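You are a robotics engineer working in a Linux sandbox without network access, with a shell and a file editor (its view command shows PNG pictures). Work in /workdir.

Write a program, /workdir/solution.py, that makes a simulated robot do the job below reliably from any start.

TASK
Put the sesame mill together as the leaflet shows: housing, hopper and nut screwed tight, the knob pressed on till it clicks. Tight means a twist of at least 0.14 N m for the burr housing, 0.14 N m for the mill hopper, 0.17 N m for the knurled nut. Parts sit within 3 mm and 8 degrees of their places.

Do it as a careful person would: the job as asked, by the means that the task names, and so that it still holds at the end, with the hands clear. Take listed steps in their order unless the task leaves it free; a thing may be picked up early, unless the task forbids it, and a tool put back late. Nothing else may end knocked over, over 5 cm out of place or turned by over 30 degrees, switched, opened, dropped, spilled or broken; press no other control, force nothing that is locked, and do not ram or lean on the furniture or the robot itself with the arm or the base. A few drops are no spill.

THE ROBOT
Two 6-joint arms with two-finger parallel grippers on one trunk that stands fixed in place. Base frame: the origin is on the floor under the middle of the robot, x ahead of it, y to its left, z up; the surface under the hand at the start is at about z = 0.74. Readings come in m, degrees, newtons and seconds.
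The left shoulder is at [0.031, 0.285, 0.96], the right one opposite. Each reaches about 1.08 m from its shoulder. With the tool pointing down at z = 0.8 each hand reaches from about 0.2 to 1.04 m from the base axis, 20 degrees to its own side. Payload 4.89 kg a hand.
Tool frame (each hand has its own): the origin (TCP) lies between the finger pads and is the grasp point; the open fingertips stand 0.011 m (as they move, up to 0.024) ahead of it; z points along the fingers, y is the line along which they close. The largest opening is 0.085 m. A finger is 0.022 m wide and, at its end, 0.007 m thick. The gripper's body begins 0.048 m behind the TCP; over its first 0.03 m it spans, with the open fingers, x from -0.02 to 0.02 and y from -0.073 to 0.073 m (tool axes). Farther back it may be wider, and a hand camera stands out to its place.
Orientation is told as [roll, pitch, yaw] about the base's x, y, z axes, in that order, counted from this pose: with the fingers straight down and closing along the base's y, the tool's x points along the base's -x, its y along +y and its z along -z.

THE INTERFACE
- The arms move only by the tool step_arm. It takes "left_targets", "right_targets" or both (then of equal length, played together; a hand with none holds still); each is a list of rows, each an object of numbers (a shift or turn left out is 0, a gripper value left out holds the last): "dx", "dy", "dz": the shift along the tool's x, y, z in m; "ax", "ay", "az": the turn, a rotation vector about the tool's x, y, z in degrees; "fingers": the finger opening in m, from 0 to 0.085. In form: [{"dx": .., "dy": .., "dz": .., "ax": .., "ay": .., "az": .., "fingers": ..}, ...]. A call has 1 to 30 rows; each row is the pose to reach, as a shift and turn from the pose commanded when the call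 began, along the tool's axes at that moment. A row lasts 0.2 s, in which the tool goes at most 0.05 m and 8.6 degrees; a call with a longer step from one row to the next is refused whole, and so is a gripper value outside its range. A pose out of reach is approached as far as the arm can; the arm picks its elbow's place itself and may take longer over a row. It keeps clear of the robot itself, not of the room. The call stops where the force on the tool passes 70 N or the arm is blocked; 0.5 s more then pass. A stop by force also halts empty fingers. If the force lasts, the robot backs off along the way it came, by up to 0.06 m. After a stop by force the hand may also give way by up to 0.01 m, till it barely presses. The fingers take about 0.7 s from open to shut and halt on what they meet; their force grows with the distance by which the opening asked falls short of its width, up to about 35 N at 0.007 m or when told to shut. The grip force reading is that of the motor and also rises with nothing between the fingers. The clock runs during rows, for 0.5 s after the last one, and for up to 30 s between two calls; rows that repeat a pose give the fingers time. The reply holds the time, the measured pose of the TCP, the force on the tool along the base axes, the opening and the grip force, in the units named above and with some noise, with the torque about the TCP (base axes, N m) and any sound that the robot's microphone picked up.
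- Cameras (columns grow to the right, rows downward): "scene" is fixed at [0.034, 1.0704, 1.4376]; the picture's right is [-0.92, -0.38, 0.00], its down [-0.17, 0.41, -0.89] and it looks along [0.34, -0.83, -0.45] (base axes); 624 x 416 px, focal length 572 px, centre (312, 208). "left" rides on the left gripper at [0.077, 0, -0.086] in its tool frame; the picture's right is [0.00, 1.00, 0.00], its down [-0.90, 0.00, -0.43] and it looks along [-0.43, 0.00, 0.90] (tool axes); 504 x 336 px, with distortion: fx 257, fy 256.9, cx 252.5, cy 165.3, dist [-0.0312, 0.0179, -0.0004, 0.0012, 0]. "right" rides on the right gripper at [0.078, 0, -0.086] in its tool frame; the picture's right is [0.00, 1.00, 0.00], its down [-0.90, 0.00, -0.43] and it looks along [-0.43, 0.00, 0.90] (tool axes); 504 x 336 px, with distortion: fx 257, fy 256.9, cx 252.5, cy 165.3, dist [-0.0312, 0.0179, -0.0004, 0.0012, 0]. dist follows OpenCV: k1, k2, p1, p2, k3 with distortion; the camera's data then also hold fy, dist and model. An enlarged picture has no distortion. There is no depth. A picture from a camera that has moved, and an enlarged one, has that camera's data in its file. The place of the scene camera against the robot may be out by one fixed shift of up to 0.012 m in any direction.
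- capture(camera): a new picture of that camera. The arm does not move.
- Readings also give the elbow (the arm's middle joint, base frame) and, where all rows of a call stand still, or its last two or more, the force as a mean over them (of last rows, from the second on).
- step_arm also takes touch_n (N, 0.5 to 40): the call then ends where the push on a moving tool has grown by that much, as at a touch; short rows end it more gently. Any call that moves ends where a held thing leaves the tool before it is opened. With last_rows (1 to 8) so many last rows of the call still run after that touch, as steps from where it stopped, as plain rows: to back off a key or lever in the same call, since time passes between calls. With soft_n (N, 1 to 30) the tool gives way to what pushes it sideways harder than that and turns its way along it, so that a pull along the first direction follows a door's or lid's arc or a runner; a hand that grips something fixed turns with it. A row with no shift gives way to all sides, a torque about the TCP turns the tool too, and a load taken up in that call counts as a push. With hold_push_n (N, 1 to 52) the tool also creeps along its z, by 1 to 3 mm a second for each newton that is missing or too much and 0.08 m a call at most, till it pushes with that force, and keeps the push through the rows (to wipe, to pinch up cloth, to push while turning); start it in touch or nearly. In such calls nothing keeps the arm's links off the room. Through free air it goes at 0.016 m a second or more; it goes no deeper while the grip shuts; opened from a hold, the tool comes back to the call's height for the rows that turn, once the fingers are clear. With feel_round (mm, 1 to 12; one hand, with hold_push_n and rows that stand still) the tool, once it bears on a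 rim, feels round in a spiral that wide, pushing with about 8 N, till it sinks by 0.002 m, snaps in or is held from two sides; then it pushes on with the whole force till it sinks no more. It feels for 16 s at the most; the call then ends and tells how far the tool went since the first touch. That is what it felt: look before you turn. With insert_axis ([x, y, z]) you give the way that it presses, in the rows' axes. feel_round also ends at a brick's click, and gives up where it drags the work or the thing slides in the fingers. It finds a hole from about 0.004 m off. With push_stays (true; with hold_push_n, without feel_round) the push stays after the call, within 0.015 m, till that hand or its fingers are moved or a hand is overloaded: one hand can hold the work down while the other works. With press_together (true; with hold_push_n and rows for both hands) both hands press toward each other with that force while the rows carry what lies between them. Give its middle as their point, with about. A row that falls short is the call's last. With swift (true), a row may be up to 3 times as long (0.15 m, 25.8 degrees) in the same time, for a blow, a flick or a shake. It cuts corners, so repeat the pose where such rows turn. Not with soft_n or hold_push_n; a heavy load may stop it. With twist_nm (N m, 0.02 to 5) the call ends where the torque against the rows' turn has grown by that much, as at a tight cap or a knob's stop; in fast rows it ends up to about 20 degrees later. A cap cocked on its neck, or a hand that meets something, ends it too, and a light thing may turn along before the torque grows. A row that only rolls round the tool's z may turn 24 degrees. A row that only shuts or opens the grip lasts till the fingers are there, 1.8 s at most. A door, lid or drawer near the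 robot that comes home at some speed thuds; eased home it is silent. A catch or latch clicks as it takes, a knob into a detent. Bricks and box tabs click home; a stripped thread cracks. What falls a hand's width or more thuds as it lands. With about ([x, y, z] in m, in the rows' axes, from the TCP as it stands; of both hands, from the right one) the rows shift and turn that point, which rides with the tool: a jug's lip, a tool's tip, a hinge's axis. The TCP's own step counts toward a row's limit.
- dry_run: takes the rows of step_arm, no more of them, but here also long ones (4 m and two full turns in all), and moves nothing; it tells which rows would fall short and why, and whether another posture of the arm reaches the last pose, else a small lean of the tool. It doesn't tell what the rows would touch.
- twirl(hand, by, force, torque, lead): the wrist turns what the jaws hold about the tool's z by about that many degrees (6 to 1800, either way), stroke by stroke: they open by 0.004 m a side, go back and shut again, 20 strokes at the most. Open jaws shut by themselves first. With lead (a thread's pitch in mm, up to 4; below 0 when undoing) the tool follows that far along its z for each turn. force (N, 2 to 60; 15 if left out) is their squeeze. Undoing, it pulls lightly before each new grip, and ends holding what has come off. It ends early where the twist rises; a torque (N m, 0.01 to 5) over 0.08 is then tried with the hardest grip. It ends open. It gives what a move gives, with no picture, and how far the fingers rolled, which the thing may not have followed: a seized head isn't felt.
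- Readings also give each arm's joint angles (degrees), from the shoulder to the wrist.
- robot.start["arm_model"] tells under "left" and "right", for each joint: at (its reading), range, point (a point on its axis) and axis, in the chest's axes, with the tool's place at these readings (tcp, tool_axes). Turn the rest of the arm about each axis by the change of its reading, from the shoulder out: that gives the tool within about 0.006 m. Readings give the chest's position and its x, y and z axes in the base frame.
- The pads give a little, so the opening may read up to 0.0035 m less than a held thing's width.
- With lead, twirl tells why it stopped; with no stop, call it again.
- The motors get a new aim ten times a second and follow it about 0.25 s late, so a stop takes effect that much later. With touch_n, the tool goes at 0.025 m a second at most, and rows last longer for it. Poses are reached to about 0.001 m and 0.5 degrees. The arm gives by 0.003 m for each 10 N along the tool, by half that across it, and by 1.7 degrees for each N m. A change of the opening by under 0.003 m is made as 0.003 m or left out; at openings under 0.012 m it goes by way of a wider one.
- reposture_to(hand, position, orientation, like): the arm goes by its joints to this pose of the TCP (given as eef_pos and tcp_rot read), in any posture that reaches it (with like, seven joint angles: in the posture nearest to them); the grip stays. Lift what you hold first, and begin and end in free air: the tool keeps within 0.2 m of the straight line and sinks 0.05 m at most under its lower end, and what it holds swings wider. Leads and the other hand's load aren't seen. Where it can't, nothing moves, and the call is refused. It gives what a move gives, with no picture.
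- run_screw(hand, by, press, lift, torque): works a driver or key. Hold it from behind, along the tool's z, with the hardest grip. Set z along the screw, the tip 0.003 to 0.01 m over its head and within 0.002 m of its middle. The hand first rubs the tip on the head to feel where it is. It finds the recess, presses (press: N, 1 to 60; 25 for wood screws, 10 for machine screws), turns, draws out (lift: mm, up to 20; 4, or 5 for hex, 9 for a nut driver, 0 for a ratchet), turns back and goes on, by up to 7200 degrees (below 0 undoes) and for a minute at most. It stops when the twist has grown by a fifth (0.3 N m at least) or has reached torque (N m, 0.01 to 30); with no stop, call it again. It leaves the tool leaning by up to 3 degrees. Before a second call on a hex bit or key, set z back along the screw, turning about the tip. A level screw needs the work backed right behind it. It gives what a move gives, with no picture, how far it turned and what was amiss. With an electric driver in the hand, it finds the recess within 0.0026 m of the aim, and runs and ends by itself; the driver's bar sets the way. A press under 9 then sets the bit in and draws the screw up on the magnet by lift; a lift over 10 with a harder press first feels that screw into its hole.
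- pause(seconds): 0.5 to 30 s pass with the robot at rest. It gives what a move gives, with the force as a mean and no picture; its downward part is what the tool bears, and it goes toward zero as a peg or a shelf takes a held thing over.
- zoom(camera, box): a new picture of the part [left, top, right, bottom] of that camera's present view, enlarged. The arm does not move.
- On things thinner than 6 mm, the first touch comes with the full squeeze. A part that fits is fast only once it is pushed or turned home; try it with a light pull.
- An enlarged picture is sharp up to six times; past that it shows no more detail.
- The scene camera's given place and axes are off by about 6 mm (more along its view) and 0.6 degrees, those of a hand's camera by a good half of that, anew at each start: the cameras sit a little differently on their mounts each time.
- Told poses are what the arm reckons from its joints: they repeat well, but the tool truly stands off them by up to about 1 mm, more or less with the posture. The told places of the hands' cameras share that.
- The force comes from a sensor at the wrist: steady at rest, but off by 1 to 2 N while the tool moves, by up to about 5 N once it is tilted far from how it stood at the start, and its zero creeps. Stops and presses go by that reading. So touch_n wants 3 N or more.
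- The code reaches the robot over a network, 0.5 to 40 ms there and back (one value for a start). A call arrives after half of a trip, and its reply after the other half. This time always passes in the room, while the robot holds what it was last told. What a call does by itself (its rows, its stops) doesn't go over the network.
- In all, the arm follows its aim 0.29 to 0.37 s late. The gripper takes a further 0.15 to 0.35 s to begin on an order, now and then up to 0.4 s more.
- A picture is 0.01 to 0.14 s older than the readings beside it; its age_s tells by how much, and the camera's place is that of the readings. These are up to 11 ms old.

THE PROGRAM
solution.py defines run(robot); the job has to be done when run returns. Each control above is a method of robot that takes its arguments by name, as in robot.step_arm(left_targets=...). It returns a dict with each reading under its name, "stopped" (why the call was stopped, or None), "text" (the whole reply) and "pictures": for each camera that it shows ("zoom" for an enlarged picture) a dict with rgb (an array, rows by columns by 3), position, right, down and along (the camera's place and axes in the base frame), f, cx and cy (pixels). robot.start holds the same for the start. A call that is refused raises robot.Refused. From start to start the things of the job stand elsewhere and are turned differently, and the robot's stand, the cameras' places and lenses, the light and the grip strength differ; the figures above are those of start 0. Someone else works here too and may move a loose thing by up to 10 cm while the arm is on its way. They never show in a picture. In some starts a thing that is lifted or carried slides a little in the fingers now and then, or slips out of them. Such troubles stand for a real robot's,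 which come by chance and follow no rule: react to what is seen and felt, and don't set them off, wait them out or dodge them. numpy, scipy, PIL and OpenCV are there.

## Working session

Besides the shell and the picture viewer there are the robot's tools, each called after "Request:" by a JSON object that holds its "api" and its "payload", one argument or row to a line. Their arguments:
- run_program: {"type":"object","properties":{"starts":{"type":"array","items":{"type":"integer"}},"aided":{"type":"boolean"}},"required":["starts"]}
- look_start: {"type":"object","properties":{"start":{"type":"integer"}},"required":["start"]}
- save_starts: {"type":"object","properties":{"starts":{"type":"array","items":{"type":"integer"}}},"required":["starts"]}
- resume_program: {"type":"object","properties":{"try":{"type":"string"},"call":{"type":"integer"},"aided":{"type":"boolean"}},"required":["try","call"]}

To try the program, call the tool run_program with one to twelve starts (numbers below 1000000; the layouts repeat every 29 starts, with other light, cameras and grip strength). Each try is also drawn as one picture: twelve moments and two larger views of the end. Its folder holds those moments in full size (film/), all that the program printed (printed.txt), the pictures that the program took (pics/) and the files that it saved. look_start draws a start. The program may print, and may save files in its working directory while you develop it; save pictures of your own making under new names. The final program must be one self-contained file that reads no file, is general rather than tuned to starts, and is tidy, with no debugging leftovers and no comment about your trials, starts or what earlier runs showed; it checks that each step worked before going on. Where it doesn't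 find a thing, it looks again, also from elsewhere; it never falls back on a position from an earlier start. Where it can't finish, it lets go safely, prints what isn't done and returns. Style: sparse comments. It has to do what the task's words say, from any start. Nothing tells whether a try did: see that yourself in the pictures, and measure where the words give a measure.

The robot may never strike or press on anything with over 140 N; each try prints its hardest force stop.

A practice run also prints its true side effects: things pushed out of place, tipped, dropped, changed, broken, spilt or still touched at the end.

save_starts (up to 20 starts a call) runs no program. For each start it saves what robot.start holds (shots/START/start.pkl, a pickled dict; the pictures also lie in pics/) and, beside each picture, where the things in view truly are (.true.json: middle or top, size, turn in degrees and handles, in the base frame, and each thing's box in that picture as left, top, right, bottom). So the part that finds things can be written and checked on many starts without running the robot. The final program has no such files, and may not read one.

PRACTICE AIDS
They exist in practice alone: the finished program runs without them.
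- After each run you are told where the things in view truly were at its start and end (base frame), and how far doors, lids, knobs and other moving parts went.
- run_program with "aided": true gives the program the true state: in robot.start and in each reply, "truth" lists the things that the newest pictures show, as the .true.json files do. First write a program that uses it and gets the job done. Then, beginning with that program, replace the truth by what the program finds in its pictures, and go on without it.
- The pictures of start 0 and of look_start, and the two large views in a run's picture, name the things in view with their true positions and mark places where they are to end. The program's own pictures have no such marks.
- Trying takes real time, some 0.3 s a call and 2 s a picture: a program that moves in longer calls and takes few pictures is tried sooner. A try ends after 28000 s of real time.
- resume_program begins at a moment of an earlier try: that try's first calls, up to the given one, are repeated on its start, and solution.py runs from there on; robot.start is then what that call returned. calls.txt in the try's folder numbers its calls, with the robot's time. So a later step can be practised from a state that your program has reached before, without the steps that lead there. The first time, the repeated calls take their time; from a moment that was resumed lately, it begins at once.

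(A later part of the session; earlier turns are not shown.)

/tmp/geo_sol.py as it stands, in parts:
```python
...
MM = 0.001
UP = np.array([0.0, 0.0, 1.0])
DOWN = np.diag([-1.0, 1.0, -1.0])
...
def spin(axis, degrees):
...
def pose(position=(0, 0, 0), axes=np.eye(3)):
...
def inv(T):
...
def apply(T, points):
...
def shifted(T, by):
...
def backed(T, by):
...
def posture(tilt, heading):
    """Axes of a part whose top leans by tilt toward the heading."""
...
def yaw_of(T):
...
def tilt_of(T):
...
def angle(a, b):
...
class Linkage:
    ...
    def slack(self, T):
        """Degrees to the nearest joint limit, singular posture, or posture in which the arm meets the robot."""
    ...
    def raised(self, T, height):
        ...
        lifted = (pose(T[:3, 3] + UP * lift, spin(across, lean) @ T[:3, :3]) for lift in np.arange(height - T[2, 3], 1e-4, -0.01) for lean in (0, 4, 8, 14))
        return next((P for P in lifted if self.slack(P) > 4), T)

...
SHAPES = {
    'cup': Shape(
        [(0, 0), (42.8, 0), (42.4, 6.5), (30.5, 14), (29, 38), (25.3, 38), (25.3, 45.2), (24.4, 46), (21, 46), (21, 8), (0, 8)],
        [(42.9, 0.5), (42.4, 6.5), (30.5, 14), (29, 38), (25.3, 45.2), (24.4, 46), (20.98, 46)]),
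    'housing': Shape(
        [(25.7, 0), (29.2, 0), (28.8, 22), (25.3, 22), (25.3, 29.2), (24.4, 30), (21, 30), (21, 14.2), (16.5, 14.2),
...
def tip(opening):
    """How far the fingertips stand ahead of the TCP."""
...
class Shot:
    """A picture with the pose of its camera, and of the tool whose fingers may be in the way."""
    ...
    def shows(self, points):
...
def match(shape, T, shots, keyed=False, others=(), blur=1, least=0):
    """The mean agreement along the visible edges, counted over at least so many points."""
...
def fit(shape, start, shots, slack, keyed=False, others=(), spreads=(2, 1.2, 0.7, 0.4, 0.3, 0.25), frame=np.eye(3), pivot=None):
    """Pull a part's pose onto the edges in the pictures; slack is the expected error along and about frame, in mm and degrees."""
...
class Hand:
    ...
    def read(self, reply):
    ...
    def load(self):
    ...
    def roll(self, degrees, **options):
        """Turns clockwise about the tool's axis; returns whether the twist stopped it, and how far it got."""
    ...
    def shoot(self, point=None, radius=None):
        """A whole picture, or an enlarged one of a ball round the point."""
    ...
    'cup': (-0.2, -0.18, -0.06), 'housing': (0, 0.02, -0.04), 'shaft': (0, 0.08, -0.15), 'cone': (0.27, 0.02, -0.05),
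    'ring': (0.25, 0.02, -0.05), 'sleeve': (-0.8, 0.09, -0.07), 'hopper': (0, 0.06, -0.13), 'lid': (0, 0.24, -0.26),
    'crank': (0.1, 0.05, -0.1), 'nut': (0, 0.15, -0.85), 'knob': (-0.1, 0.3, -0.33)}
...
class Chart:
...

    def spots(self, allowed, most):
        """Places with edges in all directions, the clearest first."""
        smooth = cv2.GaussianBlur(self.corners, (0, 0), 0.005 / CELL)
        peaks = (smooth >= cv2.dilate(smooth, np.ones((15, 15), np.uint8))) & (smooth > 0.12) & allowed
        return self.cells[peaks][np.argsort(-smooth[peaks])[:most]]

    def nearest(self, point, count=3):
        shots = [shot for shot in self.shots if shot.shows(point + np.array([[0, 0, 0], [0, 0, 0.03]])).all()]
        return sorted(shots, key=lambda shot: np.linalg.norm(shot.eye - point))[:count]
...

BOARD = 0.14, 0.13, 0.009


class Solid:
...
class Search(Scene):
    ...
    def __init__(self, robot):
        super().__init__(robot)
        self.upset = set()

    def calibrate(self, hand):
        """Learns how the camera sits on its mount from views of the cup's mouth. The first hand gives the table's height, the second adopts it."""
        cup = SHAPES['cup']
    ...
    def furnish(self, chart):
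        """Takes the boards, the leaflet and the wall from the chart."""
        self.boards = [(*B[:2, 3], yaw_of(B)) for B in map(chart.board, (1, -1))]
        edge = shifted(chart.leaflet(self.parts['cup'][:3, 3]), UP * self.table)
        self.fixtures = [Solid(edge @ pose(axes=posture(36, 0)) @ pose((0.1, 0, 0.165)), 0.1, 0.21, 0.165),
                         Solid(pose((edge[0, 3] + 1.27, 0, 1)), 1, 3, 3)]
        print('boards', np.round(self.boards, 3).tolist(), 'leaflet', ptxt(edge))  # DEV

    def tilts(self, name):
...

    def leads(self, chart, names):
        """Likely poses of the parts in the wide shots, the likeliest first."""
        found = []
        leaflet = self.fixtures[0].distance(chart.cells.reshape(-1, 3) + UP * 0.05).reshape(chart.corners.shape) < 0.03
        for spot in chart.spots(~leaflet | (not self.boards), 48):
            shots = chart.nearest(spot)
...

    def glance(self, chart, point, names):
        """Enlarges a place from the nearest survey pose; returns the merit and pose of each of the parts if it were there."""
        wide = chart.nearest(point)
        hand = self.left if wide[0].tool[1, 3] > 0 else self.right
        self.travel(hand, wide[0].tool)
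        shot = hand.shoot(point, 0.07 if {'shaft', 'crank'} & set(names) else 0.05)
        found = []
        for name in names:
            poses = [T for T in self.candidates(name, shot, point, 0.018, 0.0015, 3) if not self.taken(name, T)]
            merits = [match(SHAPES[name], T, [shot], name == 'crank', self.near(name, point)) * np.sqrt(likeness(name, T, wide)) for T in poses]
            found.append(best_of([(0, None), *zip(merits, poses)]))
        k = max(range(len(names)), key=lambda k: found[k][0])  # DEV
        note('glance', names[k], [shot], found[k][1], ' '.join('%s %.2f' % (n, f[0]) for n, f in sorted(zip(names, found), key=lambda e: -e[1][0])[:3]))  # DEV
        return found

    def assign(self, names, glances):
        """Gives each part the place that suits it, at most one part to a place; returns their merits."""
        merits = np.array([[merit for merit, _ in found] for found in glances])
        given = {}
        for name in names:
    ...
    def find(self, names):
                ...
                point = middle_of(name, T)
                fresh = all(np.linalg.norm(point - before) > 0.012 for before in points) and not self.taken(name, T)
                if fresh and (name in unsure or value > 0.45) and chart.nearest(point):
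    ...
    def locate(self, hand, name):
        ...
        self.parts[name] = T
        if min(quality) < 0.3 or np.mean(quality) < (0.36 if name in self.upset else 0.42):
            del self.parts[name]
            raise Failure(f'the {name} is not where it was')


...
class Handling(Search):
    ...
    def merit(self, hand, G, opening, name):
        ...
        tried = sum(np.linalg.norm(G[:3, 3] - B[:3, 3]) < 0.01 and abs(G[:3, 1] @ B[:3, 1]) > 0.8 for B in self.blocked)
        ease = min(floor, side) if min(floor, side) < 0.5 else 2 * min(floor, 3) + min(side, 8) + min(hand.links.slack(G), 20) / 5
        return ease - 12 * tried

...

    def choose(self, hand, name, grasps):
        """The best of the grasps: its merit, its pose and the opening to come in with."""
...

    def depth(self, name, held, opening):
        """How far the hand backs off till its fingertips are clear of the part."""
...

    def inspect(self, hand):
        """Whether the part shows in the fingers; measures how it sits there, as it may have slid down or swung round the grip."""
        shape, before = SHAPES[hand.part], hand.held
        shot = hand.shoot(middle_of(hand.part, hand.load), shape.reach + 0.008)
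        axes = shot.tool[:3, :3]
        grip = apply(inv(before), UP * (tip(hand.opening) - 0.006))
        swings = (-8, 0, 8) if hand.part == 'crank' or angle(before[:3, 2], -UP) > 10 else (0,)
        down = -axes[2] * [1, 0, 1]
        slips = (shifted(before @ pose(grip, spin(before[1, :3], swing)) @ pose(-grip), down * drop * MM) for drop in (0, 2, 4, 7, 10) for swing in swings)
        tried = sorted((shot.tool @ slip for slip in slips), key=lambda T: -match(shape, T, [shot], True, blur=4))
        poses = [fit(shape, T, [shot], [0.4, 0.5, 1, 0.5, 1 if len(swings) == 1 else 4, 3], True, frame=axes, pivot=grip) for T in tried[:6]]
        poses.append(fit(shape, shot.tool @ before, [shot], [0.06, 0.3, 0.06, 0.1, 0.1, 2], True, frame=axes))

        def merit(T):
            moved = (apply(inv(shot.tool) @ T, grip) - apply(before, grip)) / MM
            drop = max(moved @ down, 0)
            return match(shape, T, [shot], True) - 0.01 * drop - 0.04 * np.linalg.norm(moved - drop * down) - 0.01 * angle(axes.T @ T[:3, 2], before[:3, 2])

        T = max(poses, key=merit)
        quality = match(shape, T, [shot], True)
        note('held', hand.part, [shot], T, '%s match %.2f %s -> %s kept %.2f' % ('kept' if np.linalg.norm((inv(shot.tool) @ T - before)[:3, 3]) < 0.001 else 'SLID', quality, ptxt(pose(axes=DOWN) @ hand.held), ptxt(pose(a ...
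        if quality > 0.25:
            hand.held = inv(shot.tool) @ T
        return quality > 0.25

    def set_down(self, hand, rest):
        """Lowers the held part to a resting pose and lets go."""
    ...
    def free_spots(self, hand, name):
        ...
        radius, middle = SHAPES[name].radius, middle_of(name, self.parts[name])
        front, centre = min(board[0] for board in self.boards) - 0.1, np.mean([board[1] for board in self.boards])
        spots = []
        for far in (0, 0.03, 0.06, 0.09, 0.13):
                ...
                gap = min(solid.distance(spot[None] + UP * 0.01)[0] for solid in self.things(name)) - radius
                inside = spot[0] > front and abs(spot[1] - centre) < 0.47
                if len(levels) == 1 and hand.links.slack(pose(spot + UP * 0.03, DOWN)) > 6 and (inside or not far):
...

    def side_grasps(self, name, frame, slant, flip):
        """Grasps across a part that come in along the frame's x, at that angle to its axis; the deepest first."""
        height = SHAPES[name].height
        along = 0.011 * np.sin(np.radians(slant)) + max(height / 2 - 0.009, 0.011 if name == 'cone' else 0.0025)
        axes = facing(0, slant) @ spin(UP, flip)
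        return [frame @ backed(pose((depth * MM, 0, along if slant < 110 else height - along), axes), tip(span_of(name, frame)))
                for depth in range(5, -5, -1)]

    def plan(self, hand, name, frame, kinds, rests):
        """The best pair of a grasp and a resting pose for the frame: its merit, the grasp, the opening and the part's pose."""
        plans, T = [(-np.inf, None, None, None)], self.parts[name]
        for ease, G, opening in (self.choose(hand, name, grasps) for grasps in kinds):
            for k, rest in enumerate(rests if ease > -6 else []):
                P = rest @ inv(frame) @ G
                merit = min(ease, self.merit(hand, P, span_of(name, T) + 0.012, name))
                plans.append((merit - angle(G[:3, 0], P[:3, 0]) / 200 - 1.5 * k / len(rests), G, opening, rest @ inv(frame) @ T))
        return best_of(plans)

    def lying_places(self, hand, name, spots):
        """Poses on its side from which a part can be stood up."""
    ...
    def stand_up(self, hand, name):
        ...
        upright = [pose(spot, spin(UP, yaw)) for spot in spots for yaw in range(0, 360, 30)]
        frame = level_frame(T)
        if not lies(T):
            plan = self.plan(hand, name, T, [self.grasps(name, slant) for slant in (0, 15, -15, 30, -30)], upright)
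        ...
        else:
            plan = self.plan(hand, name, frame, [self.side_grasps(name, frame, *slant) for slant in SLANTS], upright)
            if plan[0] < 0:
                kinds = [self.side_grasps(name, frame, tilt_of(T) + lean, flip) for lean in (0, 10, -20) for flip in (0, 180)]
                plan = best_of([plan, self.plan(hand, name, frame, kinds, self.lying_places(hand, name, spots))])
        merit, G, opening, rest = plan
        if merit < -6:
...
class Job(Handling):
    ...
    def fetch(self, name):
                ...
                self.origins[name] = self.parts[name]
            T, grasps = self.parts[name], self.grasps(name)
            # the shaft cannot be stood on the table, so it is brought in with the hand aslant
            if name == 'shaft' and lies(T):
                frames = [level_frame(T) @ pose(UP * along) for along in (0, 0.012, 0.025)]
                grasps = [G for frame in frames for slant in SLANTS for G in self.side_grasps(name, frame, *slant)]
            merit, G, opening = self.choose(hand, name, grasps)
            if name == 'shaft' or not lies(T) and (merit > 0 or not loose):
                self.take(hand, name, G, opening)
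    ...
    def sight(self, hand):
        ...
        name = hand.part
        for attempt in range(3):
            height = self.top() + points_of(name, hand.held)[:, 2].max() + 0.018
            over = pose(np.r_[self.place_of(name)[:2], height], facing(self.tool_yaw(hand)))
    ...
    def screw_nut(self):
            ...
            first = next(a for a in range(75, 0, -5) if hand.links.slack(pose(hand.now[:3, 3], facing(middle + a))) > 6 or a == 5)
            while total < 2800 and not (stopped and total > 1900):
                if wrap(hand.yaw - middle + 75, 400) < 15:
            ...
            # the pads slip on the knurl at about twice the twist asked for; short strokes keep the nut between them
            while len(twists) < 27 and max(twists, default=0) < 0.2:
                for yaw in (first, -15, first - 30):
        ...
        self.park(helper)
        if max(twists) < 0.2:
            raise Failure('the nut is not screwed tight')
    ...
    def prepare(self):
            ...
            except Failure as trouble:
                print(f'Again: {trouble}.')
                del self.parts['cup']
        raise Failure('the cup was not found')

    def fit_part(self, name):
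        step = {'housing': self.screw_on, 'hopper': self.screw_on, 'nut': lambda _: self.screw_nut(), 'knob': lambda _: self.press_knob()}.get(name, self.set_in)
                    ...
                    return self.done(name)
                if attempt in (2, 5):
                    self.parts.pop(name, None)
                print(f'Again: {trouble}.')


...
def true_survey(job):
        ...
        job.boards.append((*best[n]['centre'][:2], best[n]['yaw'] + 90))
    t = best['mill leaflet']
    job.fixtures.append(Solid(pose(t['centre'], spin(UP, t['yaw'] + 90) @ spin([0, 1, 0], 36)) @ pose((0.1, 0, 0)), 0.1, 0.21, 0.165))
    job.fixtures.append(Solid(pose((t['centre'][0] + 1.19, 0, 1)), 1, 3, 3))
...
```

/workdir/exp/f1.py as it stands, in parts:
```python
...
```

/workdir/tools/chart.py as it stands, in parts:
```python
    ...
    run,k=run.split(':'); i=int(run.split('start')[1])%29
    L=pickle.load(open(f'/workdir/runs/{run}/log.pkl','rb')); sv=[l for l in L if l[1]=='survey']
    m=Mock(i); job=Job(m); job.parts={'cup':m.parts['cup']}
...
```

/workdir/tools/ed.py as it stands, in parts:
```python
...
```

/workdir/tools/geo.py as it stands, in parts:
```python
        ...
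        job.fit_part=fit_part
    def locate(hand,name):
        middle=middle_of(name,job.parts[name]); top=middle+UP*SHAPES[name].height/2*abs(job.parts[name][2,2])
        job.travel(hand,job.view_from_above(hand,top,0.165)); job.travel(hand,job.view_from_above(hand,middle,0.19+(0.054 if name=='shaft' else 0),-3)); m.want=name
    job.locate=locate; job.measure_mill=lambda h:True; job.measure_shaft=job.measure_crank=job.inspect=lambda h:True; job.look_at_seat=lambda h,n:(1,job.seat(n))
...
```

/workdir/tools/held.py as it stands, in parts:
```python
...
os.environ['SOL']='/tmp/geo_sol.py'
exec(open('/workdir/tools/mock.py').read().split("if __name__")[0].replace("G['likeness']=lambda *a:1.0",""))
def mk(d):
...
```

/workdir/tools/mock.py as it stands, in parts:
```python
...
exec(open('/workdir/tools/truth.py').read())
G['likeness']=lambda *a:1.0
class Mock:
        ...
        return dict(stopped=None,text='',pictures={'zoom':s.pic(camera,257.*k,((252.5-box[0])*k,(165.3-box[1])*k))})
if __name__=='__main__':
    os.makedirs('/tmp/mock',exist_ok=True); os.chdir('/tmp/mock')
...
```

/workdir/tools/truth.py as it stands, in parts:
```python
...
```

```bash
cd /workdir && cat > /tmp/e.py <<'EOF'
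exec(open('/workdir/tools/ed.py').read())
span('job', "    def inspect(self, hand):", "    def set_down(", '''    def inspect(self, hand):
        """Whether the part shows in the fingers; measures how it sits there, as it may have slid down or swung round the grip."""
        shape, before = SHAPES[hand.part], hand.held
        shot = hand.shoot(middle_of(hand.part, hand.load), shape.reach + 0.008)
        axes, down = shot.tool[:3, :3], -shot.tool[2, :3] * [1, 0, 1]
        grip = apply(inv(before), UP * (tip(hand.opening) - 0.006))
        lopsided = hand.part == 'crank' or angle(before[:3, 2], -UP) > 10
        slips = (shot.tool @ shifted(before @ pose(grip, spin(before[1, :3], swing)) @ pose(-grip), down * drop * MM)
                 for drop in (-3, 0, 2, 4, 7, 10) for swing in ((-8, 0, 8) if lopsided else (0,)))
        tried = sorted(slips, key=lambda T: -match(shape, T, [shot], True, blur=4))
        poses = [fit(shape, T, [shot], [0.4, 0.5, 1, 0.5, 4 if lopsided else 0.5, 3], True, frame=axes, pivot=grip) for T in tried[:6]]
        poses.append(fit(shape, shot.tool @ before, [shot], [0.06, 0.3, 0.06, 0.1, 0.1, 2], True, frame=axes))

        def merit(T):
            moved = (apply(inv(shot.tool) @ T, grip * lopsided) - apply(before, grip * lopsided)) / MM
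            drop, swing = max(moved @ down, 0), angle(T[:3, 2] @ axes, before[:3, 2])
            return match(shape, T, [shot], True) - 0.01 * (drop + swing) - 0.04 * np.linalg.norm(moved - drop * down)

        T = max(poses, key=merit)
        quality = match(shape, T, [shot], True)
        note('held', hand.part, [shot], T, '%s match %.2f %s -> %s kept %.2f' % ('kept' if np.linalg.norm((inv(shot.tool) @ T - before)[[0, 2], 3]) < 0.0015 else 'SLID', quality, ptxt(pose(axes=DOWN) @ hand.held), ptxt(pose(axes=DOWN) @ inv(shot.tool) @ T), match(shape, poses[-1], [shot], True)))  # DEV
        if quality > 0.25:
            hand.held = inv(shot.tool) @ T
        return quality > 0.25

''')
# survey
sub('survey', '''    def spots(self, allowed, most):''', '''    def front_edge(self, x, y):
        """The x of the table's front edge, which runs along y a little before boards whose middle is there."""
        change = np.linalg.norm(np.roll(self.tones, 2, 0) - np.roll(self.tones, -2, 0), axis=2)
        lines = np.percentile(change[:, abs(CELLS[0, :, 1] - y) < 0.5], 35, axis=1)
        return CELLS[np.argmax(lines * (abs(CELLS[:, 0, 0] - x + 0.2) < 0.06)), 0, 0]

    def spots(self, allowed, most):''')
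sub('survey', "np.ones((15, 15), np.uint8)", "np.ones((9, 9), np.uint8)")
sub('survey', """        shots = [shot for shot in self.shots if shot.shows(point + np.array([[0, 0, 0], [0, 0, 0.03]])).all()]""",
"""        shots = [shot for shot in self.shots if shot.shows(point + np.outer([0, 0.03], UP)).all()]""")
sub('search', """        self.upset = set()
""", """        self.upset = set()
        self.front = None
        self.mistakes = []
""")
sub('search', '''        """Takes the boards, the leaflet and the wall from the chart."""
        self.boards = [(*B[:2, 3], yaw_of(B)) for B in map(chart.board, (1, -1))]
''', '''        """Takes the boards, the middle of the table's front edge, the leaflet and the wall from the chart."""
        self.boards = [(*B[:2, 3], yaw_of(B)) for B in map(chart.board, (1, -1))]
        x, y, _ = np.transpose(self.boards)
        self.front = np.array([chart.front_edge(x.min(), y.mean()), y.mean()])
''')
sub('search', """'leaflet', ptxt(edge))  # DEV
""", """'leaflet', ptxt(edge), 'front', self.front)  # DEV

    def on_table(self, points, margin=0.0):
        return (abs(points[..., :2] - self.front - [TABLE[0], 0]) < np.array(TABLE) - margin).all(-1)

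    def searchable(self, chart):
        if not self.boards:
            return np.ones(chart.corners.shape, bool)
        leaflet = self.fixtures[0].distance(chart.cells.reshape(-1, 3) + UP * 0.05).reshape(chart.corners.shape) < 0.03
        return self.on_table(chart.cells) & ~leaflet
""")
sub('search', """        leaflet = self.fixtures[0].distance(chart.cells.reshape(-1, 3) + UP * 0.05).reshape(chart.corners.shape) < 0.03
        for spot in chart.spots(~leaflet | (not self.boards), 48):""", """        for spot in chart.spots(self.searchable(chart), 60):""")
sub('scene', "BOARD = 0.14, 0.13, 0.009\n", "# half sizes of the table; half sizes and height of a board\nTABLE = 0.35, 0.585\nBOARD = 0.14, 0.13, 0.009\n")
sub('survey', "'sleeve': (-0.8, 0.09, -0.07)", "'sleeve': (-0.4, 0.07, -0.05)")
span('search', "    def glance(self", "    def assign(", '''    def glance(self, chart, point, names):
        """Enlarges a place from two survey poses; returns the merit and pose of each of the parts if it were there."""
        wide = chart.nearest(point)
        hand = self.left if wide[0].tool[1, 3] > 0 else self.right
        shots = []
        for view in [shot.tool for shot in chart.nearest(point, None) if shot.tool[1, 3] * hand.side > 0][:2]:
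            self.travel(hand, view)
            shots.append(hand.shoot(point, 0.07 if {'shaft', 'crank'} & set(names) else 0.05))
        found = []
        for name in names:
            shape, keyed, others = SHAPES[name], name == 'crank', self.near(name, point)
            poses = (fit(shape, T, shots, [3, 3, 5, 6, 6, 6], keyed, others) for T in self.candidates(name, shots[0], point, 0.018, 0.0015, 3))
            found.append(best_of([(0, None)] + [(match(shape, T, shots, keyed, others) * np.sqrt(likeness(name, T, wide)) * self.trust(name, T), T)
                                                for T in poses]))
        k = max(range(len(names)), key=lambda k: found[k][0])  # DEV
        note('glance', names[k], shots, found[k][1], ' '.join('%s %.2f' % (n, f[0]) for n, f in sorted(zip(names, found), key=lambda e: -e[1][0])[:3]) + ' @%.4f,%.4f,%.4f' % tuple(point))  # DEV
        return found

''')
sub('search', '''    def leads(self, chart, names):''', '''    def trust(self, name, T):
        """0 for a pose that the part cannot have; less than 1 where it was looked for in vain."""
        middle = middle_of(name, T)
        if self.taken(name, T) or self.boards and not self.on_table(middle, -0.005):
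            return 0.0
        return 0.85 ** sum(name == other and np.linalg.norm(middle - place) < 0.015 for other, place in self.mistakes)

    def leads(self, chart, names):''')
sub('search', "for before in points) and not self.taken(name, T)", "for before in points) and self.trust(name, T)")
sub('search', """        if min(quality) < 0.3 or np.mean(quality) < (0.36 if name in self.upset else 0.42):
            del self.parts[name]
""", """        if min(quality) < 0.3 or np.mean(quality) < (0.36 if name in self.upset else 0.42):
            del self.parts[name]
            self.mistakes.append((name, middle))
""")
# free spots
sub('job', """        front, centre = min(board[0] for board in self.boards) - 0.1, np.mean([board[1] for board in self.boards])
""", "")
sub('job', "inside = spot[0] > front and abs(spot[1] - centre) < 0.47", "inside = self.on_table(spot, 0.05 + radius)")
sub('dev', """    t = best['mill leaflet']
""", """    job.front = np.array([min(b[0] for b in job.boards) - 0.18, np.mean([b[1] for b in job.boards])])
    t = best['mill leaflet']
""")
EOF
python /tmp/e.py && python tools/build.py --exp exp/f1.py --out /tmp/geo_sol.py && python tools/held.py runs/03[3457]* 2>&1 | grep -B2 "new SLID" | grep -v "^--" | cut -c1-150; python tools/chart.py 037_start37:1 037_start38:1 037_start41:1 037_start45:1 037_start46:1 037_start48:1 037_start42:1 037_start50:1 034_start13:1; python -c "
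from PIL import Image
im=Image.open('/tmp/m.png'); im.resize((im.size[0]*3//4,im.size[1]*3//4)).save('/tmp/m.png')"
```

```text
/034_start8 240 sleeve (-0.1 -0.1 -48.4 t0.2>-153 y0.2) 
    old SLID match 0.67 (1.5 -0.3 -48.7 t0.5>-12 y0.2) 
    new SLID match 0.66 (0.2 -0.3 -46.6 t0.2>12 y0.3)  kept 0.26  |  lowered sleeve left -0.6 palm -26.3 Tru
035_start18 287 nut (-0.6 0.2 -26.9 t0.4>-0 y0.2) 
    old SLID match 0.71 (-1.6 0.0 -23.8 t0.9>140 y0.1) 
    new SLID match 0.67 (-1.2 0.1 -24.4 t0.7>170 y0.4)  kept 0.26  |  lowered nut left 5.7 palm -58.8 True [0
037_start37 292 hopper (0.4 -0.1 -49.2 t0.2>134 y-120.0) 
    old SLID match 0.64 (0.5 -0.1 -51.1 t0.4>163 y-120.0) 
    new SLID match 0.64 (0.4 -0.1 -51.0 t0.4>158 y-120.0)  kept 0.38  |  lowered hopper left 4.8 palm -11.5 True
037_start37 600 knob (-0.0 0.1 -35.6 t0.3>45 y0.0) 
    old SLID match 0.71 (-0.1 0.0 -32.1 t0.2>125 y-0.0) 
    new SLID match 0.71 (0.1 0.0 -32.6 t0.4>37 y-0.0)  kept 0.22  |  lowered knob left -1.4 palm -55.7 True 
037_start45 142 shaft (-0.1 -0.2 -96.6 t0.3>47 y-30.0) 
    old kept match 0.43 (-0.3 -0.3 -96.7 t0.4>44 y-30.1) 
    new SLID match 0.46 (-0.1 -0.4 -99.1 t0.4>67 y-30.1)  kept 0.43  |  lowered shaft left 0.9 palm -114.2 True
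037_start50 238 sleeve (15.2 1.2 -49.7 t30.2>-179 y0.1) 
    old SLID match 0.81 (22.3 1.8 -45.9 t40.0>-177 y2.3) 
    new SLID match 0.82 (19.9 1.3 -48.7 t35.4>-178 y1.6)  kept 0.72  |  
037_start50 279 hopper (18.1 -0.4 -50.4 t30.1>-180 y-17.4) 
    old SLID match 0.70 (21.4 0.0 -51.8 t31.3>-179 y-17.3) 
    new SLID match 0.70 (21.3 0.0 -51.7 t31.3>-179 y-17.1)  kept 0.41  |  
boards [[0.773, 0.34, 0.0], [0.773, -0.26, -4.5]] leaflet (987.5 90.0 740.0 t0.0>0 y3.0) front [0.5725 0.04  ]
boards [[0.578, 0.385, 1.5], [0.568, -0.19, -6.0]] leaflet (765.0 55.0 740.0 t0.0>0 y-3.0) front [0.36   0.0975]
boards [[0.44, 0.187, -1.5], [0.403, -0.388, 0.0]] leaflet (617.5 -102.5 740.0 t0.0>0 y-3.0) front [ 0.165 -0.1  ]
boards [[0.463, 0.38, -4.5], [0.475, -0.253, 3.0]] leaflet (652.5 -15.0 740.0 t0.0>0 y4.5) front [0.265   0.06375]
boards [[0.455, 0.225, -4.5], [0.478, -0.348, -1.5]] leaflet (667.5 -42.5 740.0 t0.0>0 y3.0) front [ 0.275   -0.06125]
boards [[0.485, 0.332, 1.5], [0.455, -0.25, -7.5]] leaflet (665.0 27.5 740.0 t0.0>0 y1.5) front [0.265   0.04125]
boards [[0.59, 0.365, -1.5], [0.603, -0.225, -10.5]] leaflet (792.5 40.0 740.0 t0.0>0 y1.5) front [0.4225 0.07  ]
boards [[0.398, 0.235, -1.5], [0.42, -0.35, 6.0]] leaflet (625.0 -87.5 740.0 t0.0>0 y-7.5) front [ 0.165  -0.0575]
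boards [[0.59, 0.367, -1.5], [0.603, -0.225, -10.5]] leaflet (792.5 42.5 740.0 t0.0>0 y1.5) front [0.4225  0.07125]
```

View /tmp/m.png

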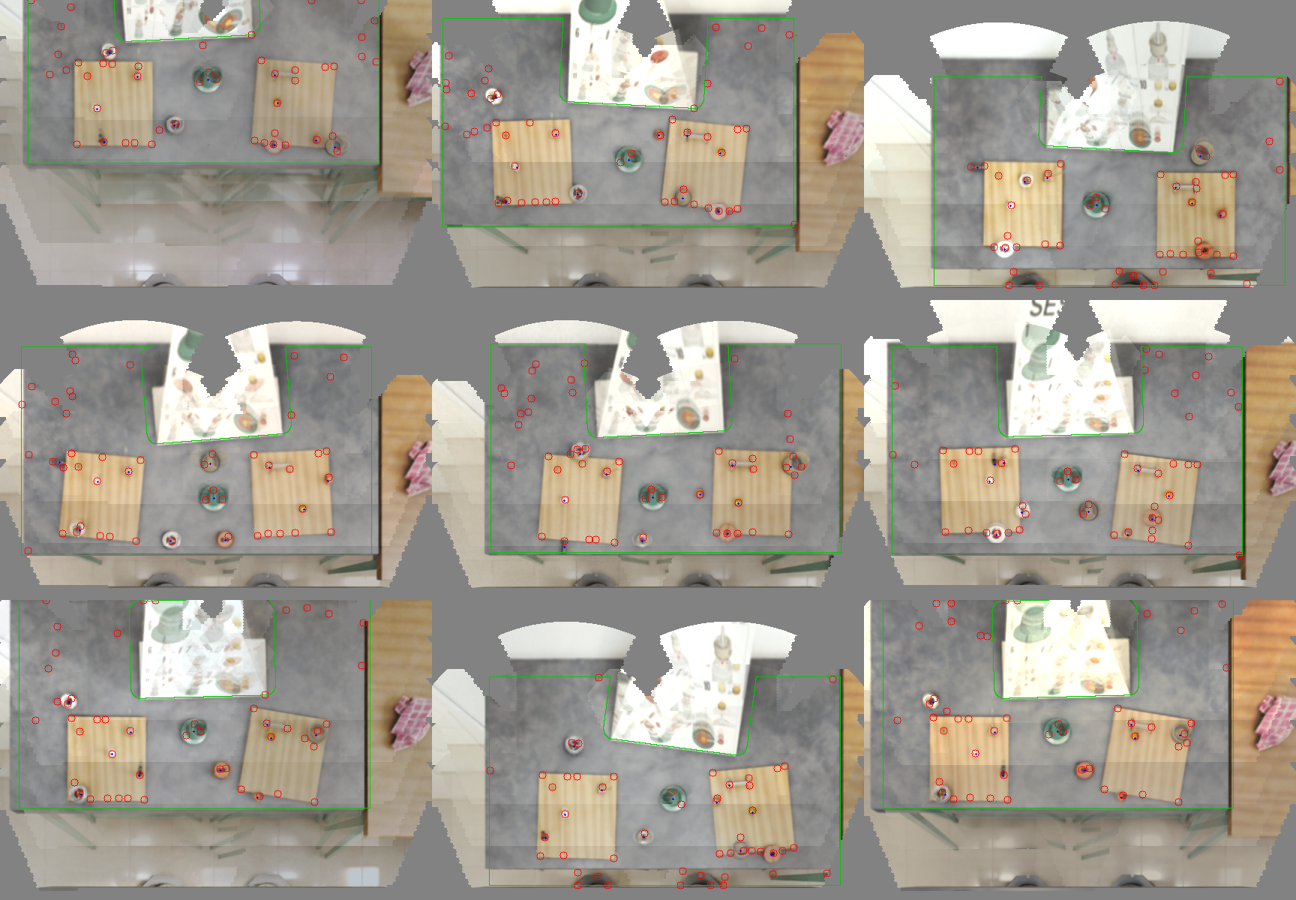

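```bash
cd /workdir && cat > /tmp/e.py <<'EOF'
exec(open('/workdir/tools/ed.py').read())
sub('survey', '''        change = np.linalg.norm(np.roll(self.tones, 2, 0) - np.roll(self.tones, -2, 0), axis=2)
''', '''        seen = cv2.erode(np.uint8(self.corners > 0), np.ones((7, 7), np.uint8))
        change = seen * np.linalg.norm(np.roll(self.tones, 2, 0) - np.roll(self.tones, -2, 0), axis=2)
''')
# grasps
span('job', "    def choose(self", "    def depth(", '''    def choose(self, hand, name, grasps, fade=0.0):
        """The best of the grasps, each of which counts less than the one before by fade: its merit, its pose and the opening to come in with."""
        span = span_of(name, self.parts[name])
        return best_of((self.merit(hand, G, span + spare, name) * (0.9 + spare * 6) - angle(G[:3, 0], DOWN[:, 0]) / 180 - fade * k, G, span + spare)
                       for k, G in enumerate(grasps) for spare in (0.018, 0.01))

''')
span('job', "    def side_grasps(self", "    def plan(", '''    def side_grasps(self, name, frame, slant, flip):
        """Grasps across a part that come in along the frame's x, at that angle to its axis, and reach past the axis; the deepest first."""
        height, (sine, cosine) = SHAPES[name].height, posture(slant, 0)[[0, 2], 2]
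        along = 0.011 * sine + max(height / 2 - 0.009, 0.011 if name == 'cone' else 0.0025)
        axes = facing(0, slant) @ spin(UP, flip)
        return [frame @ backed(pose((past * MM - 0.011 * abs(cosine), 0, along if slant < 110 else height - along), axes), tip(span_of(name, frame)))
                for past in (10, 8, 6.5, 5, 4, 3, 2.3)]

''')
span('job', "    def plan(self", "    def lying_places(", '''    def plan(self, hand, name, frame, kinds, rests):
        """The best pair of a grasp and a resting pose for the frame: its merit, the grasp, the opening and the part's pose."""
        plans, T = [(-np.inf, None, None, None)], self.parts[name]
        for ease, G, opening in (self.choose(hand, name, grasps, 0.5 * lies(T)) for grasps in kinds):
            for k, rest in enumerate(rests if ease > -6 else []):
                P = rest @ inv(frame) @ G
                merit = min(ease, self.merit(hand, P, span_of(name, T) + 0.012, name))
                plans.append((merit - angle(G[:3, 0], P[:3, 0]) / 200 - 1.5 * k / len(rests), G, opening, rest @ inv(frame) @ T))
        return best_of(plans)

''')
sub('job', '''            plan = self.plan(hand, name, frame, [self.side_grasps(name, frame, *slant) for slant in SLANTS], upright)
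            if plan[0] < 0:
                kinds = [self.side_grasps(name, frame, tilt_of(T) + lean, flip) for lean in (0, 10, -20) for flip in (0, 180)]
                plan = best_of([plan, self.plan(hand, name, frame, kinds, self.lying_places(hand, name, spots))])
''', '''            # the sleeve may stand on either end
            frames = [level_frame(T), level_frame(T @ pose(UP * SHAPES[name].height, DOWN))][:1 + (name == 'sleeve')]
            plan = best_of(self.plan(hand, name, F, [self.side_grasps(name, F, *slant) for slant in SLANTS], upright) for F in frames)
            if plan[0] < 0:
                kinds = [self.side_grasps(name, frames[0], tilt_of(T) + lean, flip) for lean in (0, 10, -20) for flip in (0, 180)]
                plan = best_of([plan, self.plan(hand, name, frames[0], kinds, self.lying_places(hand, name, spots))])
''')
sub('job', '''        frame = level_frame(T)
        if not lies(T):''', '''        if not lies(T):''')
sub('job', '''            T, grasps = self.parts[name], self.grasps(name)
''', '''            T, kinds = self.parts[name], [self.grasps(name)]
''')
sub('job', '''                grasps = [G for frame in frames for slant in SLANTS for G in self.side_grasps(name, frame, *slant)]
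            merit, G, opening = self.choose(hand, name, grasps)
''', '''                kinds = [self.side_grasps(name, frame, *slant) for frame in frames for slant in SLANTS]
            merit, G, opening = best_of(self.choose(hand, name, grasps, 0.5 * lies(T)) for grasps in kinds)
''')
# routes
sub('kin', '''        return next((P for P in lifted if self.slack(P) > 4), T)''', '''        needed = np.clip(self.slack(T) - 1, 2, 4)
        return next((P for P in lifted if self.slack(P) > needed), T)''')
sub('job', '''        ease = min(floor, side) if min(floor, side) < 0.5 else 2 * min(floor, 3) + min(side, 8) + min(hand.links.slack(G), 20) / 5
        return ease - 12 * tried''', '''        slack = min(hand.links.slack(T) for T in poses)
        ease = min(floor, side) if min(floor, side) < 0.5 else 2 * min(floor, 3) + min(side, 8) + min(slack, 20) / 5
        return ease - 12 * tried - 3 * np.clip(8 - slack, 0, 6)''')
sub('job', "for attempt in range(3):\n            self.sight(hand)", "for attempt in range(2):\n            self.sight(hand)")
# nut
sub('job', "while total < 2800 and not (stopped and total > 1900):", "while total < 2800 and not (stopped and total > 2400):")
sub('job', "while len(twists) < 27 and max(twists, default=0) < 0.2:", "while len(twists) < 36 and sum(twist > 0.195 for twist in twists) < 4:")
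sub('job', "if max(twists) < 0.2:", "if max(twists) < 0.195:")
sub('job', '''                if attempt in (2, 5):
                    self.parts.pop(name, None)
                print(f'Again: {trouble}.')
''', '''                print(f'Again: {trouble}.')
                if attempt in (2, 5):
                    self.start_afresh()
''')
sub('job', '''    def fit_part(self, name):''', '''    def start_afresh(self):
        """Searches for all loose parts anew, as one may have been moved or taken for another."""
        loose = [name for name in ORDER if name not in self.mill]
        self.parts = {name: self.parts[name] for name in self.mill}
        self.blocked.clear()
        self.find(loose)

    def fit_part(self, name):''')
EOF
python /tmp/e.py && python tools/build.py --exp exp/f1.py --out /tmp/geo_sol.py && python tools/chart.py 037_start41:1 037_start50:1 && (V="stand up" SOL=/tmp/geo_sol.py python tools/geo.py 12 16 17 21 8 13 9 > /tmp/g1.txt 2>&1 & python tools/leads.py 037_start{37,38,41,42,45,46,48,50} > /tmp/l1.txt 2>&1; wait; cat /tmp/g1.txt; grep -v ^boards /tmp/l1.txt)
```

```text
boards [[0.44, 0.187, -1.5], [0.403, -0.388, 0.0]] leaflet (617.5 -102.5 740.0 t0.0>0 y-3.0) front [ 0.1675 -0.1   ]
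boards [[0.398, 0.235, -1.5], [0.42, -0.35, 6.0]] leaflet (625.0 -87.5 740.0 t0.0>0 y-7.5) front [ 0.1675 -0.0575]
stand up 17.77033284236294 (298.6 250.5 780.2 t30.0>-3 y-3.0) (349.0 251.0 749.0 t0.0>0 y-0.0) (355.8 257.8 782.2 t30.0>45 y45.0)
stand up 13.79823169318447 (578.0 339.4 766.8 t55.0>-2 y-2.0) (561.0 340.0 785.0 t180.0>-90 y-0.0) (541.2 340.0 779.5 t35.0>-180 y0.0)
stand up -2.6032978794824744 (572.0 351.0 774.4 t50.0>45 y45.0) (549.8 320.5 747.4 t90.0>60 y-30.0) (553.5 327.1 763.0 t40.0>-120 y60.0)
stand up 14.018720629827657 (568.5 352.9 767.7 t40.0>60 y-120.0) (561.0 340.0 740.0 t0.0>-50 y-105.0) (540.9 328.4 777.4 t50.0>-150 y-150.0)
stand up 16.77222651584253 (289.6 -412.3 779.2 t30.0>-8 y-8.0) (370.0 -411.0 749.0 t0.0>0 y90.0) (378.4 -415.8 779.7 t30.0>-30 y-30.0)
stand up 17.24414062978318 (416.4 -464.6 775.5 t48.0>17 y17.0) (402.0 -469.0 749.0 t0.0>178 y90.0) (402.0 -481.6 780.7 t35.0>-90 y90.0)
12 ok rows 1971 calls 310 slack 2.0 ('lid', 'right', '(280.5 -445.8 831.6 t15.0>-90 y90.0)', 'travel', 'locate') leaflet 46 ('hopper',) ['lid9.9'] [] 30s
stand up 12.492537681875172 (565.0 523.4 768.2 t32.0>174 y-6.0) (578.0 522.0 740.0 t0.0>-11 y150.0) (596.4 511.4 775.6 t58.0>-30 y-30.0)
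stand up 17.10358930059293 (512.4 -383.8 778.4 t25.0>-115 y65.0) (532.0 -348.0 749.0 t0.0>-138 y-120.0) (540.0 -334.2 776.9 t58.0>60 y60.0)
16 ok rows 1695 calls 267 slack 5.0 ('ring', 'left', '(352.0 453.0 789.2 t0.0>0 y4.0)', 'take', 'fetch') leaflet 46 ('hopper',) ['ring4.5'] [] 15s
stand up 13.525859910038854 (295.7 264.1 768.5 t40.0>-91 y89.0) (356.0 279.0 794.0 t180.0>115 y-120.0) (366.8 297.6 786.4 t50.0>60 y60.0)
stand up -2.640157704542622 (363.8 292.4 783.4 t50.0>60 y60.0) (344.8 259.5 756.4 t90.0>60 y85.2) (348.5 266.1 772.0 t40.0>-120 y60.0)
stand up 13.948805242100441 (363.5 291.9 776.7 t40.0>60 y-120.0) (356.0 279.0 749.0 t0.0>-8 y60.0) (344.4 258.9 786.4 t50.0>-120 y-120.0)
stand up 17.18374738350594 (487.0 -174.8 766.5 t48.0>-7 y-7.0) (472.0 -173.0 740.0 t0.0>100 y90.0) (472.0 -185.6 771.7 t35.0>-90 y90.0)
17 ok rows 1848 calls 292 slack 3.0 ('sleeve', 'left', '(282.8 279.4 828.6 t0.0>0 y-0.0)', 'travel', 'locate') leaflet 51 ('housing',) [] [] 22s
stand up 17.724212479418906 (337.9 342.5 799.8 t30.0>7 y7.0) (386.0 341.0 749.0 t0.0>0 y-150.0) (398.0 341.0 800.3 t30.0>0 y0.0)
stand up 17.71794818828509 (292.2 -305.0 801.2 t30.0>18 y18.0) (335.0 -278.0 749.0 t0.0>0 y150.0) (344.6 -278.0 801.2 t30.0>0 y0.0)
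stand up 16.649345799741873 (281.6 -411.3 776.2 t30.0>-2 y-2.0) (402.0 -411.0 749.0 t0.0>0 y-0.0) (411.3 -413.5 779.7 t30.0>-15 y-15.0)
stand up 8.998853457116228 (436.6 -237.9 778.4 t25.0>-133 y47.0) (418.0 -245.0 749.0 t0.0>163 y-150.0) (431.8 -237.0 776.9 t58.0>30 y30.0)
21 ok rows 1757 calls 290 slack 3.0 ('hopper', 'right', '(269.2 -307.1 854.9 t0.0>0 y0.0)', 'travel', 'locate') leaflet 39 ('knob',) ['knob9.8'] [] 14s
stand up 17.241153974978754 (657.8 -347.4 775.5 t48.0>-63 y-63.0) (681.0 -334.0 749.0 t0.0>112 y-0.0) (668.4 -334.0 780.7 t35.0>180 y-0.0)
8 ok rows 1754 calls 277 slack 6.0 ('prep', 'left', '(891.5 66.0 864.6 t0.0>-68 y45.0)', 'travel', 'locate') leaflet 44 ('ring',) [] [] 10s
stand up 17.553892060936377 (460.3 -137.7 775.4 t2.0>-11 y-11.0) (522.0 -138.0 749.0 t0.0>-40 y150.0) (535.8 -146.0 776.9 t58.0>-30 y-30.0)
13 ok rows 1593 calls 257 slack 15.0 ('knob', 'right', '(725.4 141.8 945.9 t0.0>-107 y-0.0)', 'travel', 'sight') leaflet 45 ('ring',) [] [] 10s
stand up 17.556670250896055 (667.1 -34.2 767.3 t0.0>89 y-73.0) (668.0 -51.9 749.8 t83.0>90 y90.0) (668.0 -34.0 766.9 t0.0>118 y-90.0)
stand up 15.292065406737269 (668.0 -26.6 769.4 t25.0>90 y-90.0) (668.0 -37.0 740.0 t0.0>150 y60.0) (658.3 -53.8 767.9 t58.0>-120 y-120.0)
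9 ok rows 1688 calls 266 slack 19.0 ('sleeve', 'left', '(446.0 473.0 797.6 t0.0>-90 y-6.0)', 'take', 'fetch') leaflet 51 ('knob',) [] [] 12s
037_start37 29s ['cone 0.75', 'ring 0.73', 'sleeve 0.71', 'ring 0.66', 'nut 0.65', 'knob 0.62', 'housing 0.53', 'lid 0.51', 'crank 0.50', 'hopper 0.44', '~sleeve 0.29', 'shaft 0.29', '~sleeve 0.27', '~sleeve 0.27', '~sleeve 0.26', '~sleeve 0.25', '~sleeve 0.24', '~sleeve 0.24', '~crank 0.24', '~sleeve 0.23', '~sleeve 0.23', '~sleeve 0.21', '~shaft 0.21', '~crank 0.21']
037_start38 28s ['ring 0.77', 'cone 0.74', 'sleeve 0.67', 'knob 0.59', 'crank 0.55', 'housing 0.54', 'lid 0.54', 'nut 0.52', 'hopper 0.40', '~sleeve 0.37', '~sleeve 0.36', '~sleeve 0.32', '~sleeve 0.32', '~shaft 0.32', 'shaft 0.29', 'crank 0.28', '~crank 0.27', 'sleeve 0.24', '~crank 0.23', '~crank 0.23', '~crank 0.22', '~crank 0.22', '~sleeve 0.22', '~knob 0.21']
037_start41 22s ['ring 0.72', 'crank 0.65', 'cone 0.64', 'nut 0.63', 'hopper 0.58', 'sleeve 0.54', 'knob 0.54', 'lid 0.37', '~sleeve 0.37', '~sleeve 0.36', '~cone 0.35', '~shaft 0.32', '~knob 0.32', 'housing 0.32', '~sleeve 0.31', '~knob 0.30', '~sleeve 0.30', '~crank 0.29', '~crank 0.28', '~crank 0.28', 'shaft 0.27', '~sleeve 0.27', '~crank 0.27', '~sleeve 0.27']
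037_start42 30s ['ring 0.79', 'lid 0.76', 'cone 0.71', 'sleeve 0.69', 'nut 0.67', 'crank 0.64', 'housing 0.60', 'hopper 0.58', 'knob 0.44', 'shaft 0.34', '~sleeve 0.30', 'crank 0.30', '~sleeve 0.30', '~knob 0.26', '~crank 0.26', '~sleeve 0.24', '~crank 0.23', '~ring 0.23', '~crank 0.23', '~sleeve 0.22', '~cone 0.22', '~ring 0.21', '~sleeve 0.21', '~crank 0.21']
037_start45 27s ['ring 0.74', 'lid 0.72', 'cone 0.70', 'nut 0.65', 'crank 0.58', 'housing 0.57', 'knob 0.57', 'hopper 0.39', 'sleeve 0.34', '~shaft 0.31', '~sleeve 0.28', '~knob 0.25', '~sleeve 0.24', '~crank 0.24', '~knob 0.24', '~sleeve 0.24', '~crank 0.23', '~crank 0.23', 'shaft 0.23', '~crank 0.23', '~crank 0.22', '~shaft 0.22', '~sleeve 0.21', '~crank 0.21']
037_start46 28s ['cone 0.75', 'ring 0.70', 'knob 0.67', 'nut 0.63', 'lid 0.59', 'crank 0.52', 'hopper 0.47', 'sleeve 0.42', 'housing 0.41', '~sleeve 0.36', 'shaft 0.35', '~sleeve 0.32', '~crank 0.32', '~sleeve 0.31', 'crank 0.28', '~sleeve 0.25', '~crank 0.23', '~ring 0.23', '~sleeve 0.23', '~sleeve 0.23', '~crank 0.21', '~crank 0.21', '~sleeve 0.21', '~crank 0.21']
037_start48 29s ['cone 0.74', 'nut 0.68', 'ring 0.62', 'lid 0.60', 'crank 0.57', 'knob 0.52', 'hopper 0.48', 'housing 0.44', 'shaft 0.38', '~sleeve 0.36', '~sleeve 0.35', '~cone 0.30', '~sleeve 0.30', '~sleeve 0.29', 'crank 0.29', '~ring 0.26', '~ring 0.26', '~crank 0.25', '~knob 0.24', '~shaft 0.23', '~crank 0.23', '~crank 0.23', '~crank 0.22', '~crank 0.21']
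037_start50 23s ['cone 0.71', 'nut 0.71', 'ring 0.68', 'sleeve 0.65', 'lid 0.64', 'hopper 0.64', 'housing 0.55', 'knob 0.54', 'crank 0.52', 'shaft 0.41', '~sleeve 0.38', '~sleeve 0.36', '~sleeve 0.35', '~sleeve 0.33', '~sleeve 0.31', '~cone 0.30', '~shaft 0.29', '~ring 0.28', '~crank 0.27', '~crank 0.27', '~sleeve 0.27', '~hopper 0.27', '~crank 0.27', '~sleeve 0.27']
```

```bash
cd /workdir && cat > /tmp/t.py <<'EOF'
import sys,os; RUNS=sys.argv[1:]; sys.argv=['x']
os.environ['SOL']='/tmp/geo_sol.py'
exec(open('/workdir/tools/mock.py').read().split("if __name__")[0].replace("G['likeness']=lambda *a:1.0",""))
def mk(d):
    s=Shot.__new__(Shot); s.__dict__.update(d); s.cache={}; return s
for run in RUNS:
    L=pickle.load(open(f'/workdir/runs/{run}/log.pkl','rb')); sv=[l for l in L if l[1]=='survey']
    c=Chart([mk(d) for d in sv[1][3]],0.74)
    ys=abs(CELLS[0,:,1]+0.08)<0.5
    for k in range(10,48,2): print(round(CELLS[k,0,0],4),np.median(c.tones[k,ys],0).round(2),(c.corners[k,ys]>0).mean().round(2))
EOF
python /tmp/t.py 037_start41
```

```text
0.145 [0. 0. 0.] 0.0
0.15 [0. 0. 0.] 0.0
0.155 [0. 0. 0.] 0.0
0.16 [-0.25  0.06 -0.08] 1.0
0.165 [ 0.13  0.04 -0.1 ] 1.0
0.17 [ 0.26  0.04 -0.09] 1.0
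0.175 [ 0.25  0.04 -0.1 ] 1.0
0.18 [ 0.24  0.04 -0.1 ] 1.0
0.185 [ 0.15  0.04 -0.11] 1.0
0.19 [ 0.12  0.04 -0.12] 1.0
0.195 [ 0.12  0.04 -0.12] 1.0
0.2 [ 0.12  0.05 -0.11] 1.0
0.205 [ 0.14  0.05 -0.12] 1.0
0.21 [ 0.16  0.06 -0.12] 1.0
0.215 [ 0.15  0.06 -0.12] 1.0
0.22 [ 0.11  0.05 -0.11] 1.0
0.225 [ 0.    0.01 -0.02] 1.0
0.23 [ 0.12 -0.01 -0.  ] 1.0
0.235 [ 0.12 -0.01 -0.  ] 1.0
```

```bash
cd /workdir && cat > /tmp/e.py <<'EOF'
exec(open('/workdir/tools/ed.py').read())
span('survey', "    def front_edge(", "    def spots(", '''    def front_edge(self, x, y):
        """The x of the table's front edge, which runs along y between the robot's trunk and boards whose middle is there."""
        change = np.linalg.norm(np.roll(self.tones, 2, 0) - np.roll(self.tones, -2, 0), axis=2)
        lines, ticks = np.percentile(change[:, abs(CELLS[0, :, 1] - y) < 0.5], 35, axis=1), CELLS[:, 0, 0]
        return ticks[np.argmax(lines * (ticks > max(x - 0.26, 0.185)) * (ticks < x - 0.14))]

''')
s=open('/workdir/tools/geo.py').read()
s=s.replace("""    def locate(hand,name):
""","""    def locate(hand,name):
        if name=='sleeve' and tilt_of(job.parts[name])>140: job.parts[name]=job.parts[name]@pose(UP*0.045,DOWN)
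""")
open('/workdir/tools/geo.py','w').write(s)
EOF
python /tmp/e.py && cat > exp/f2.py <<'EOF'
def main(robot):
    job = Job(robot)
    job.prepare()
    snapshot(job, 'pre_housing')
    print('Not found:', [n for n in ORDER if n not in job.parts])
    print('found', {n: np.round(middle_of(n, T) * 1000).tolist() for n, T in job.parts.items()})
EOF
python tools/build.py --exp exp/f1.py --out /tmp/geo_sol.py && python tools/chart.py 037_start41:1 037_start50:1 && (V="stand up" SOL=/tmp/geo_sol.py python tools/geo.py 12 17 > /tmp/g1.txt 2>&1; cat /tmp/g1.txt); python tools/build.py --exp exp/f2.py
```

```text
boards [[0.44, 0.187, -1.5], [0.403, -0.388, 0.0]] leaflet (617.5 -102.5 740.0 t0.0>0 y-3.0) front [ 0.22 -0.1 ]
boards [[0.398, 0.235, -1.5], [0.42, -0.35, 6.0]] leaflet (625.0 -87.5 740.0 t0.0>0 y-7.5) front [ 0.2275 -0.0575]
stand up 17.77033284236294 (298.6 250.5 780.2 t30.0>-3 y-3.0) (349.0 251.0 749.0 t0.0>0 y-0.0) (355.8 257.8 782.2 t30.0>45 y45.0)
stand up 13.79823169318447 (578.0 339.4 766.8 t55.0>-2 y-2.0) (561.0 340.0 785.0 t180.0>-90 y-0.0) (541.2 340.0 779.5 t35.0>-180 y0.0)
stand up 16.77222651584253 (289.6 -412.3 779.2 t30.0>-8 y-8.0) (370.0 -411.0 749.0 t0.0>0 y90.0) (378.4 -415.8 779.7 t30.0>-30 y-30.0)
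stand up 17.24414062978318 (416.4 -464.6 775.5 t48.0>17 y17.0) (402.0 -469.0 749.0 t0.0>178 y90.0) (402.0 -481.6 780.7 t35.0>-90 y90.0)
12 ok rows 1780 calls 288 slack 2.0 ('lid', 'right', '(280.5 -445.8 831.6 t15.0>-90 y90.0)', 'travel', 'locate') leaflet 46 ('hopper',) ['lid9.9'] [] 18s
stand up 13.525859910038854 (295.7 264.1 768.5 t40.0>-91 y89.0) (356.0 279.0 794.0 t180.0>115 y-120.0) (366.8 297.6 786.4 t50.0>60 y60.0)
stand up 17.18374738350594 (487.0 -174.8 766.5 t48.0>-7 y-7.0) (472.0 -173.0 740.0 t0.0>100 y90.0) (472.0 -185.6 771.7 t35.0>-90 y90.0)
17 ok rows 1656 calls 268 slack 3.0 ('sleeve', 'left', '(282.8 279.4 828.6 t0.0>0 y-0.0)', 'travel', 'locate') leaflet 51 ('housing',) [] [] 14s
```

```bash
cd /workdir && for s in 37 38 42 50; do grep -h "locate knob" runs/037_start$s/trace.txt | head -1 | cut -c1-80; python -c "
exec(open('tools/truth.py').read()); t=load($s%29)['crank knob']; print(t['centre'],t['tilt'],t['yaw'])"; done; python -c "
exec(open('tools/truth.py').read())
for i in (12,16,17): t=load(i)['spacer sleeve']; print(t['centre'],t['tilt'],t['yaw'])"
```

```text
[570] locate knob (666.7 -336.1 759.5 t82.8>171 y166.0) match 0.75 0.54 free (66
[0.651, -0.334, 0.761] 83 -63.0
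[409] locate knob (682.3 -33.1 750.9 t84.2>-166 y180.0) match 0.82 0.80 free (68
[0.668, -0.037, 0.752] 83 107.0
[416] locate knob (449.1 -140.4 747.1 t57.5>11 y31.5) match 0.73 0.69 free (449.
[0.462, -0.138, 0.755] 56 169.0
[505] locate knob (428.6 -228.7 760.6 t86.9>-5 y0.9) match 0.66 0.60 free (428.6
[0.444, -0.23, 0.761] 83 -133.0
[0.561, 0.34, 0.747] 90 178.0
[0.578, 0.522, 0.747] 90 174.0
[0.296, 0.279, 0.747] 90 89.0
```

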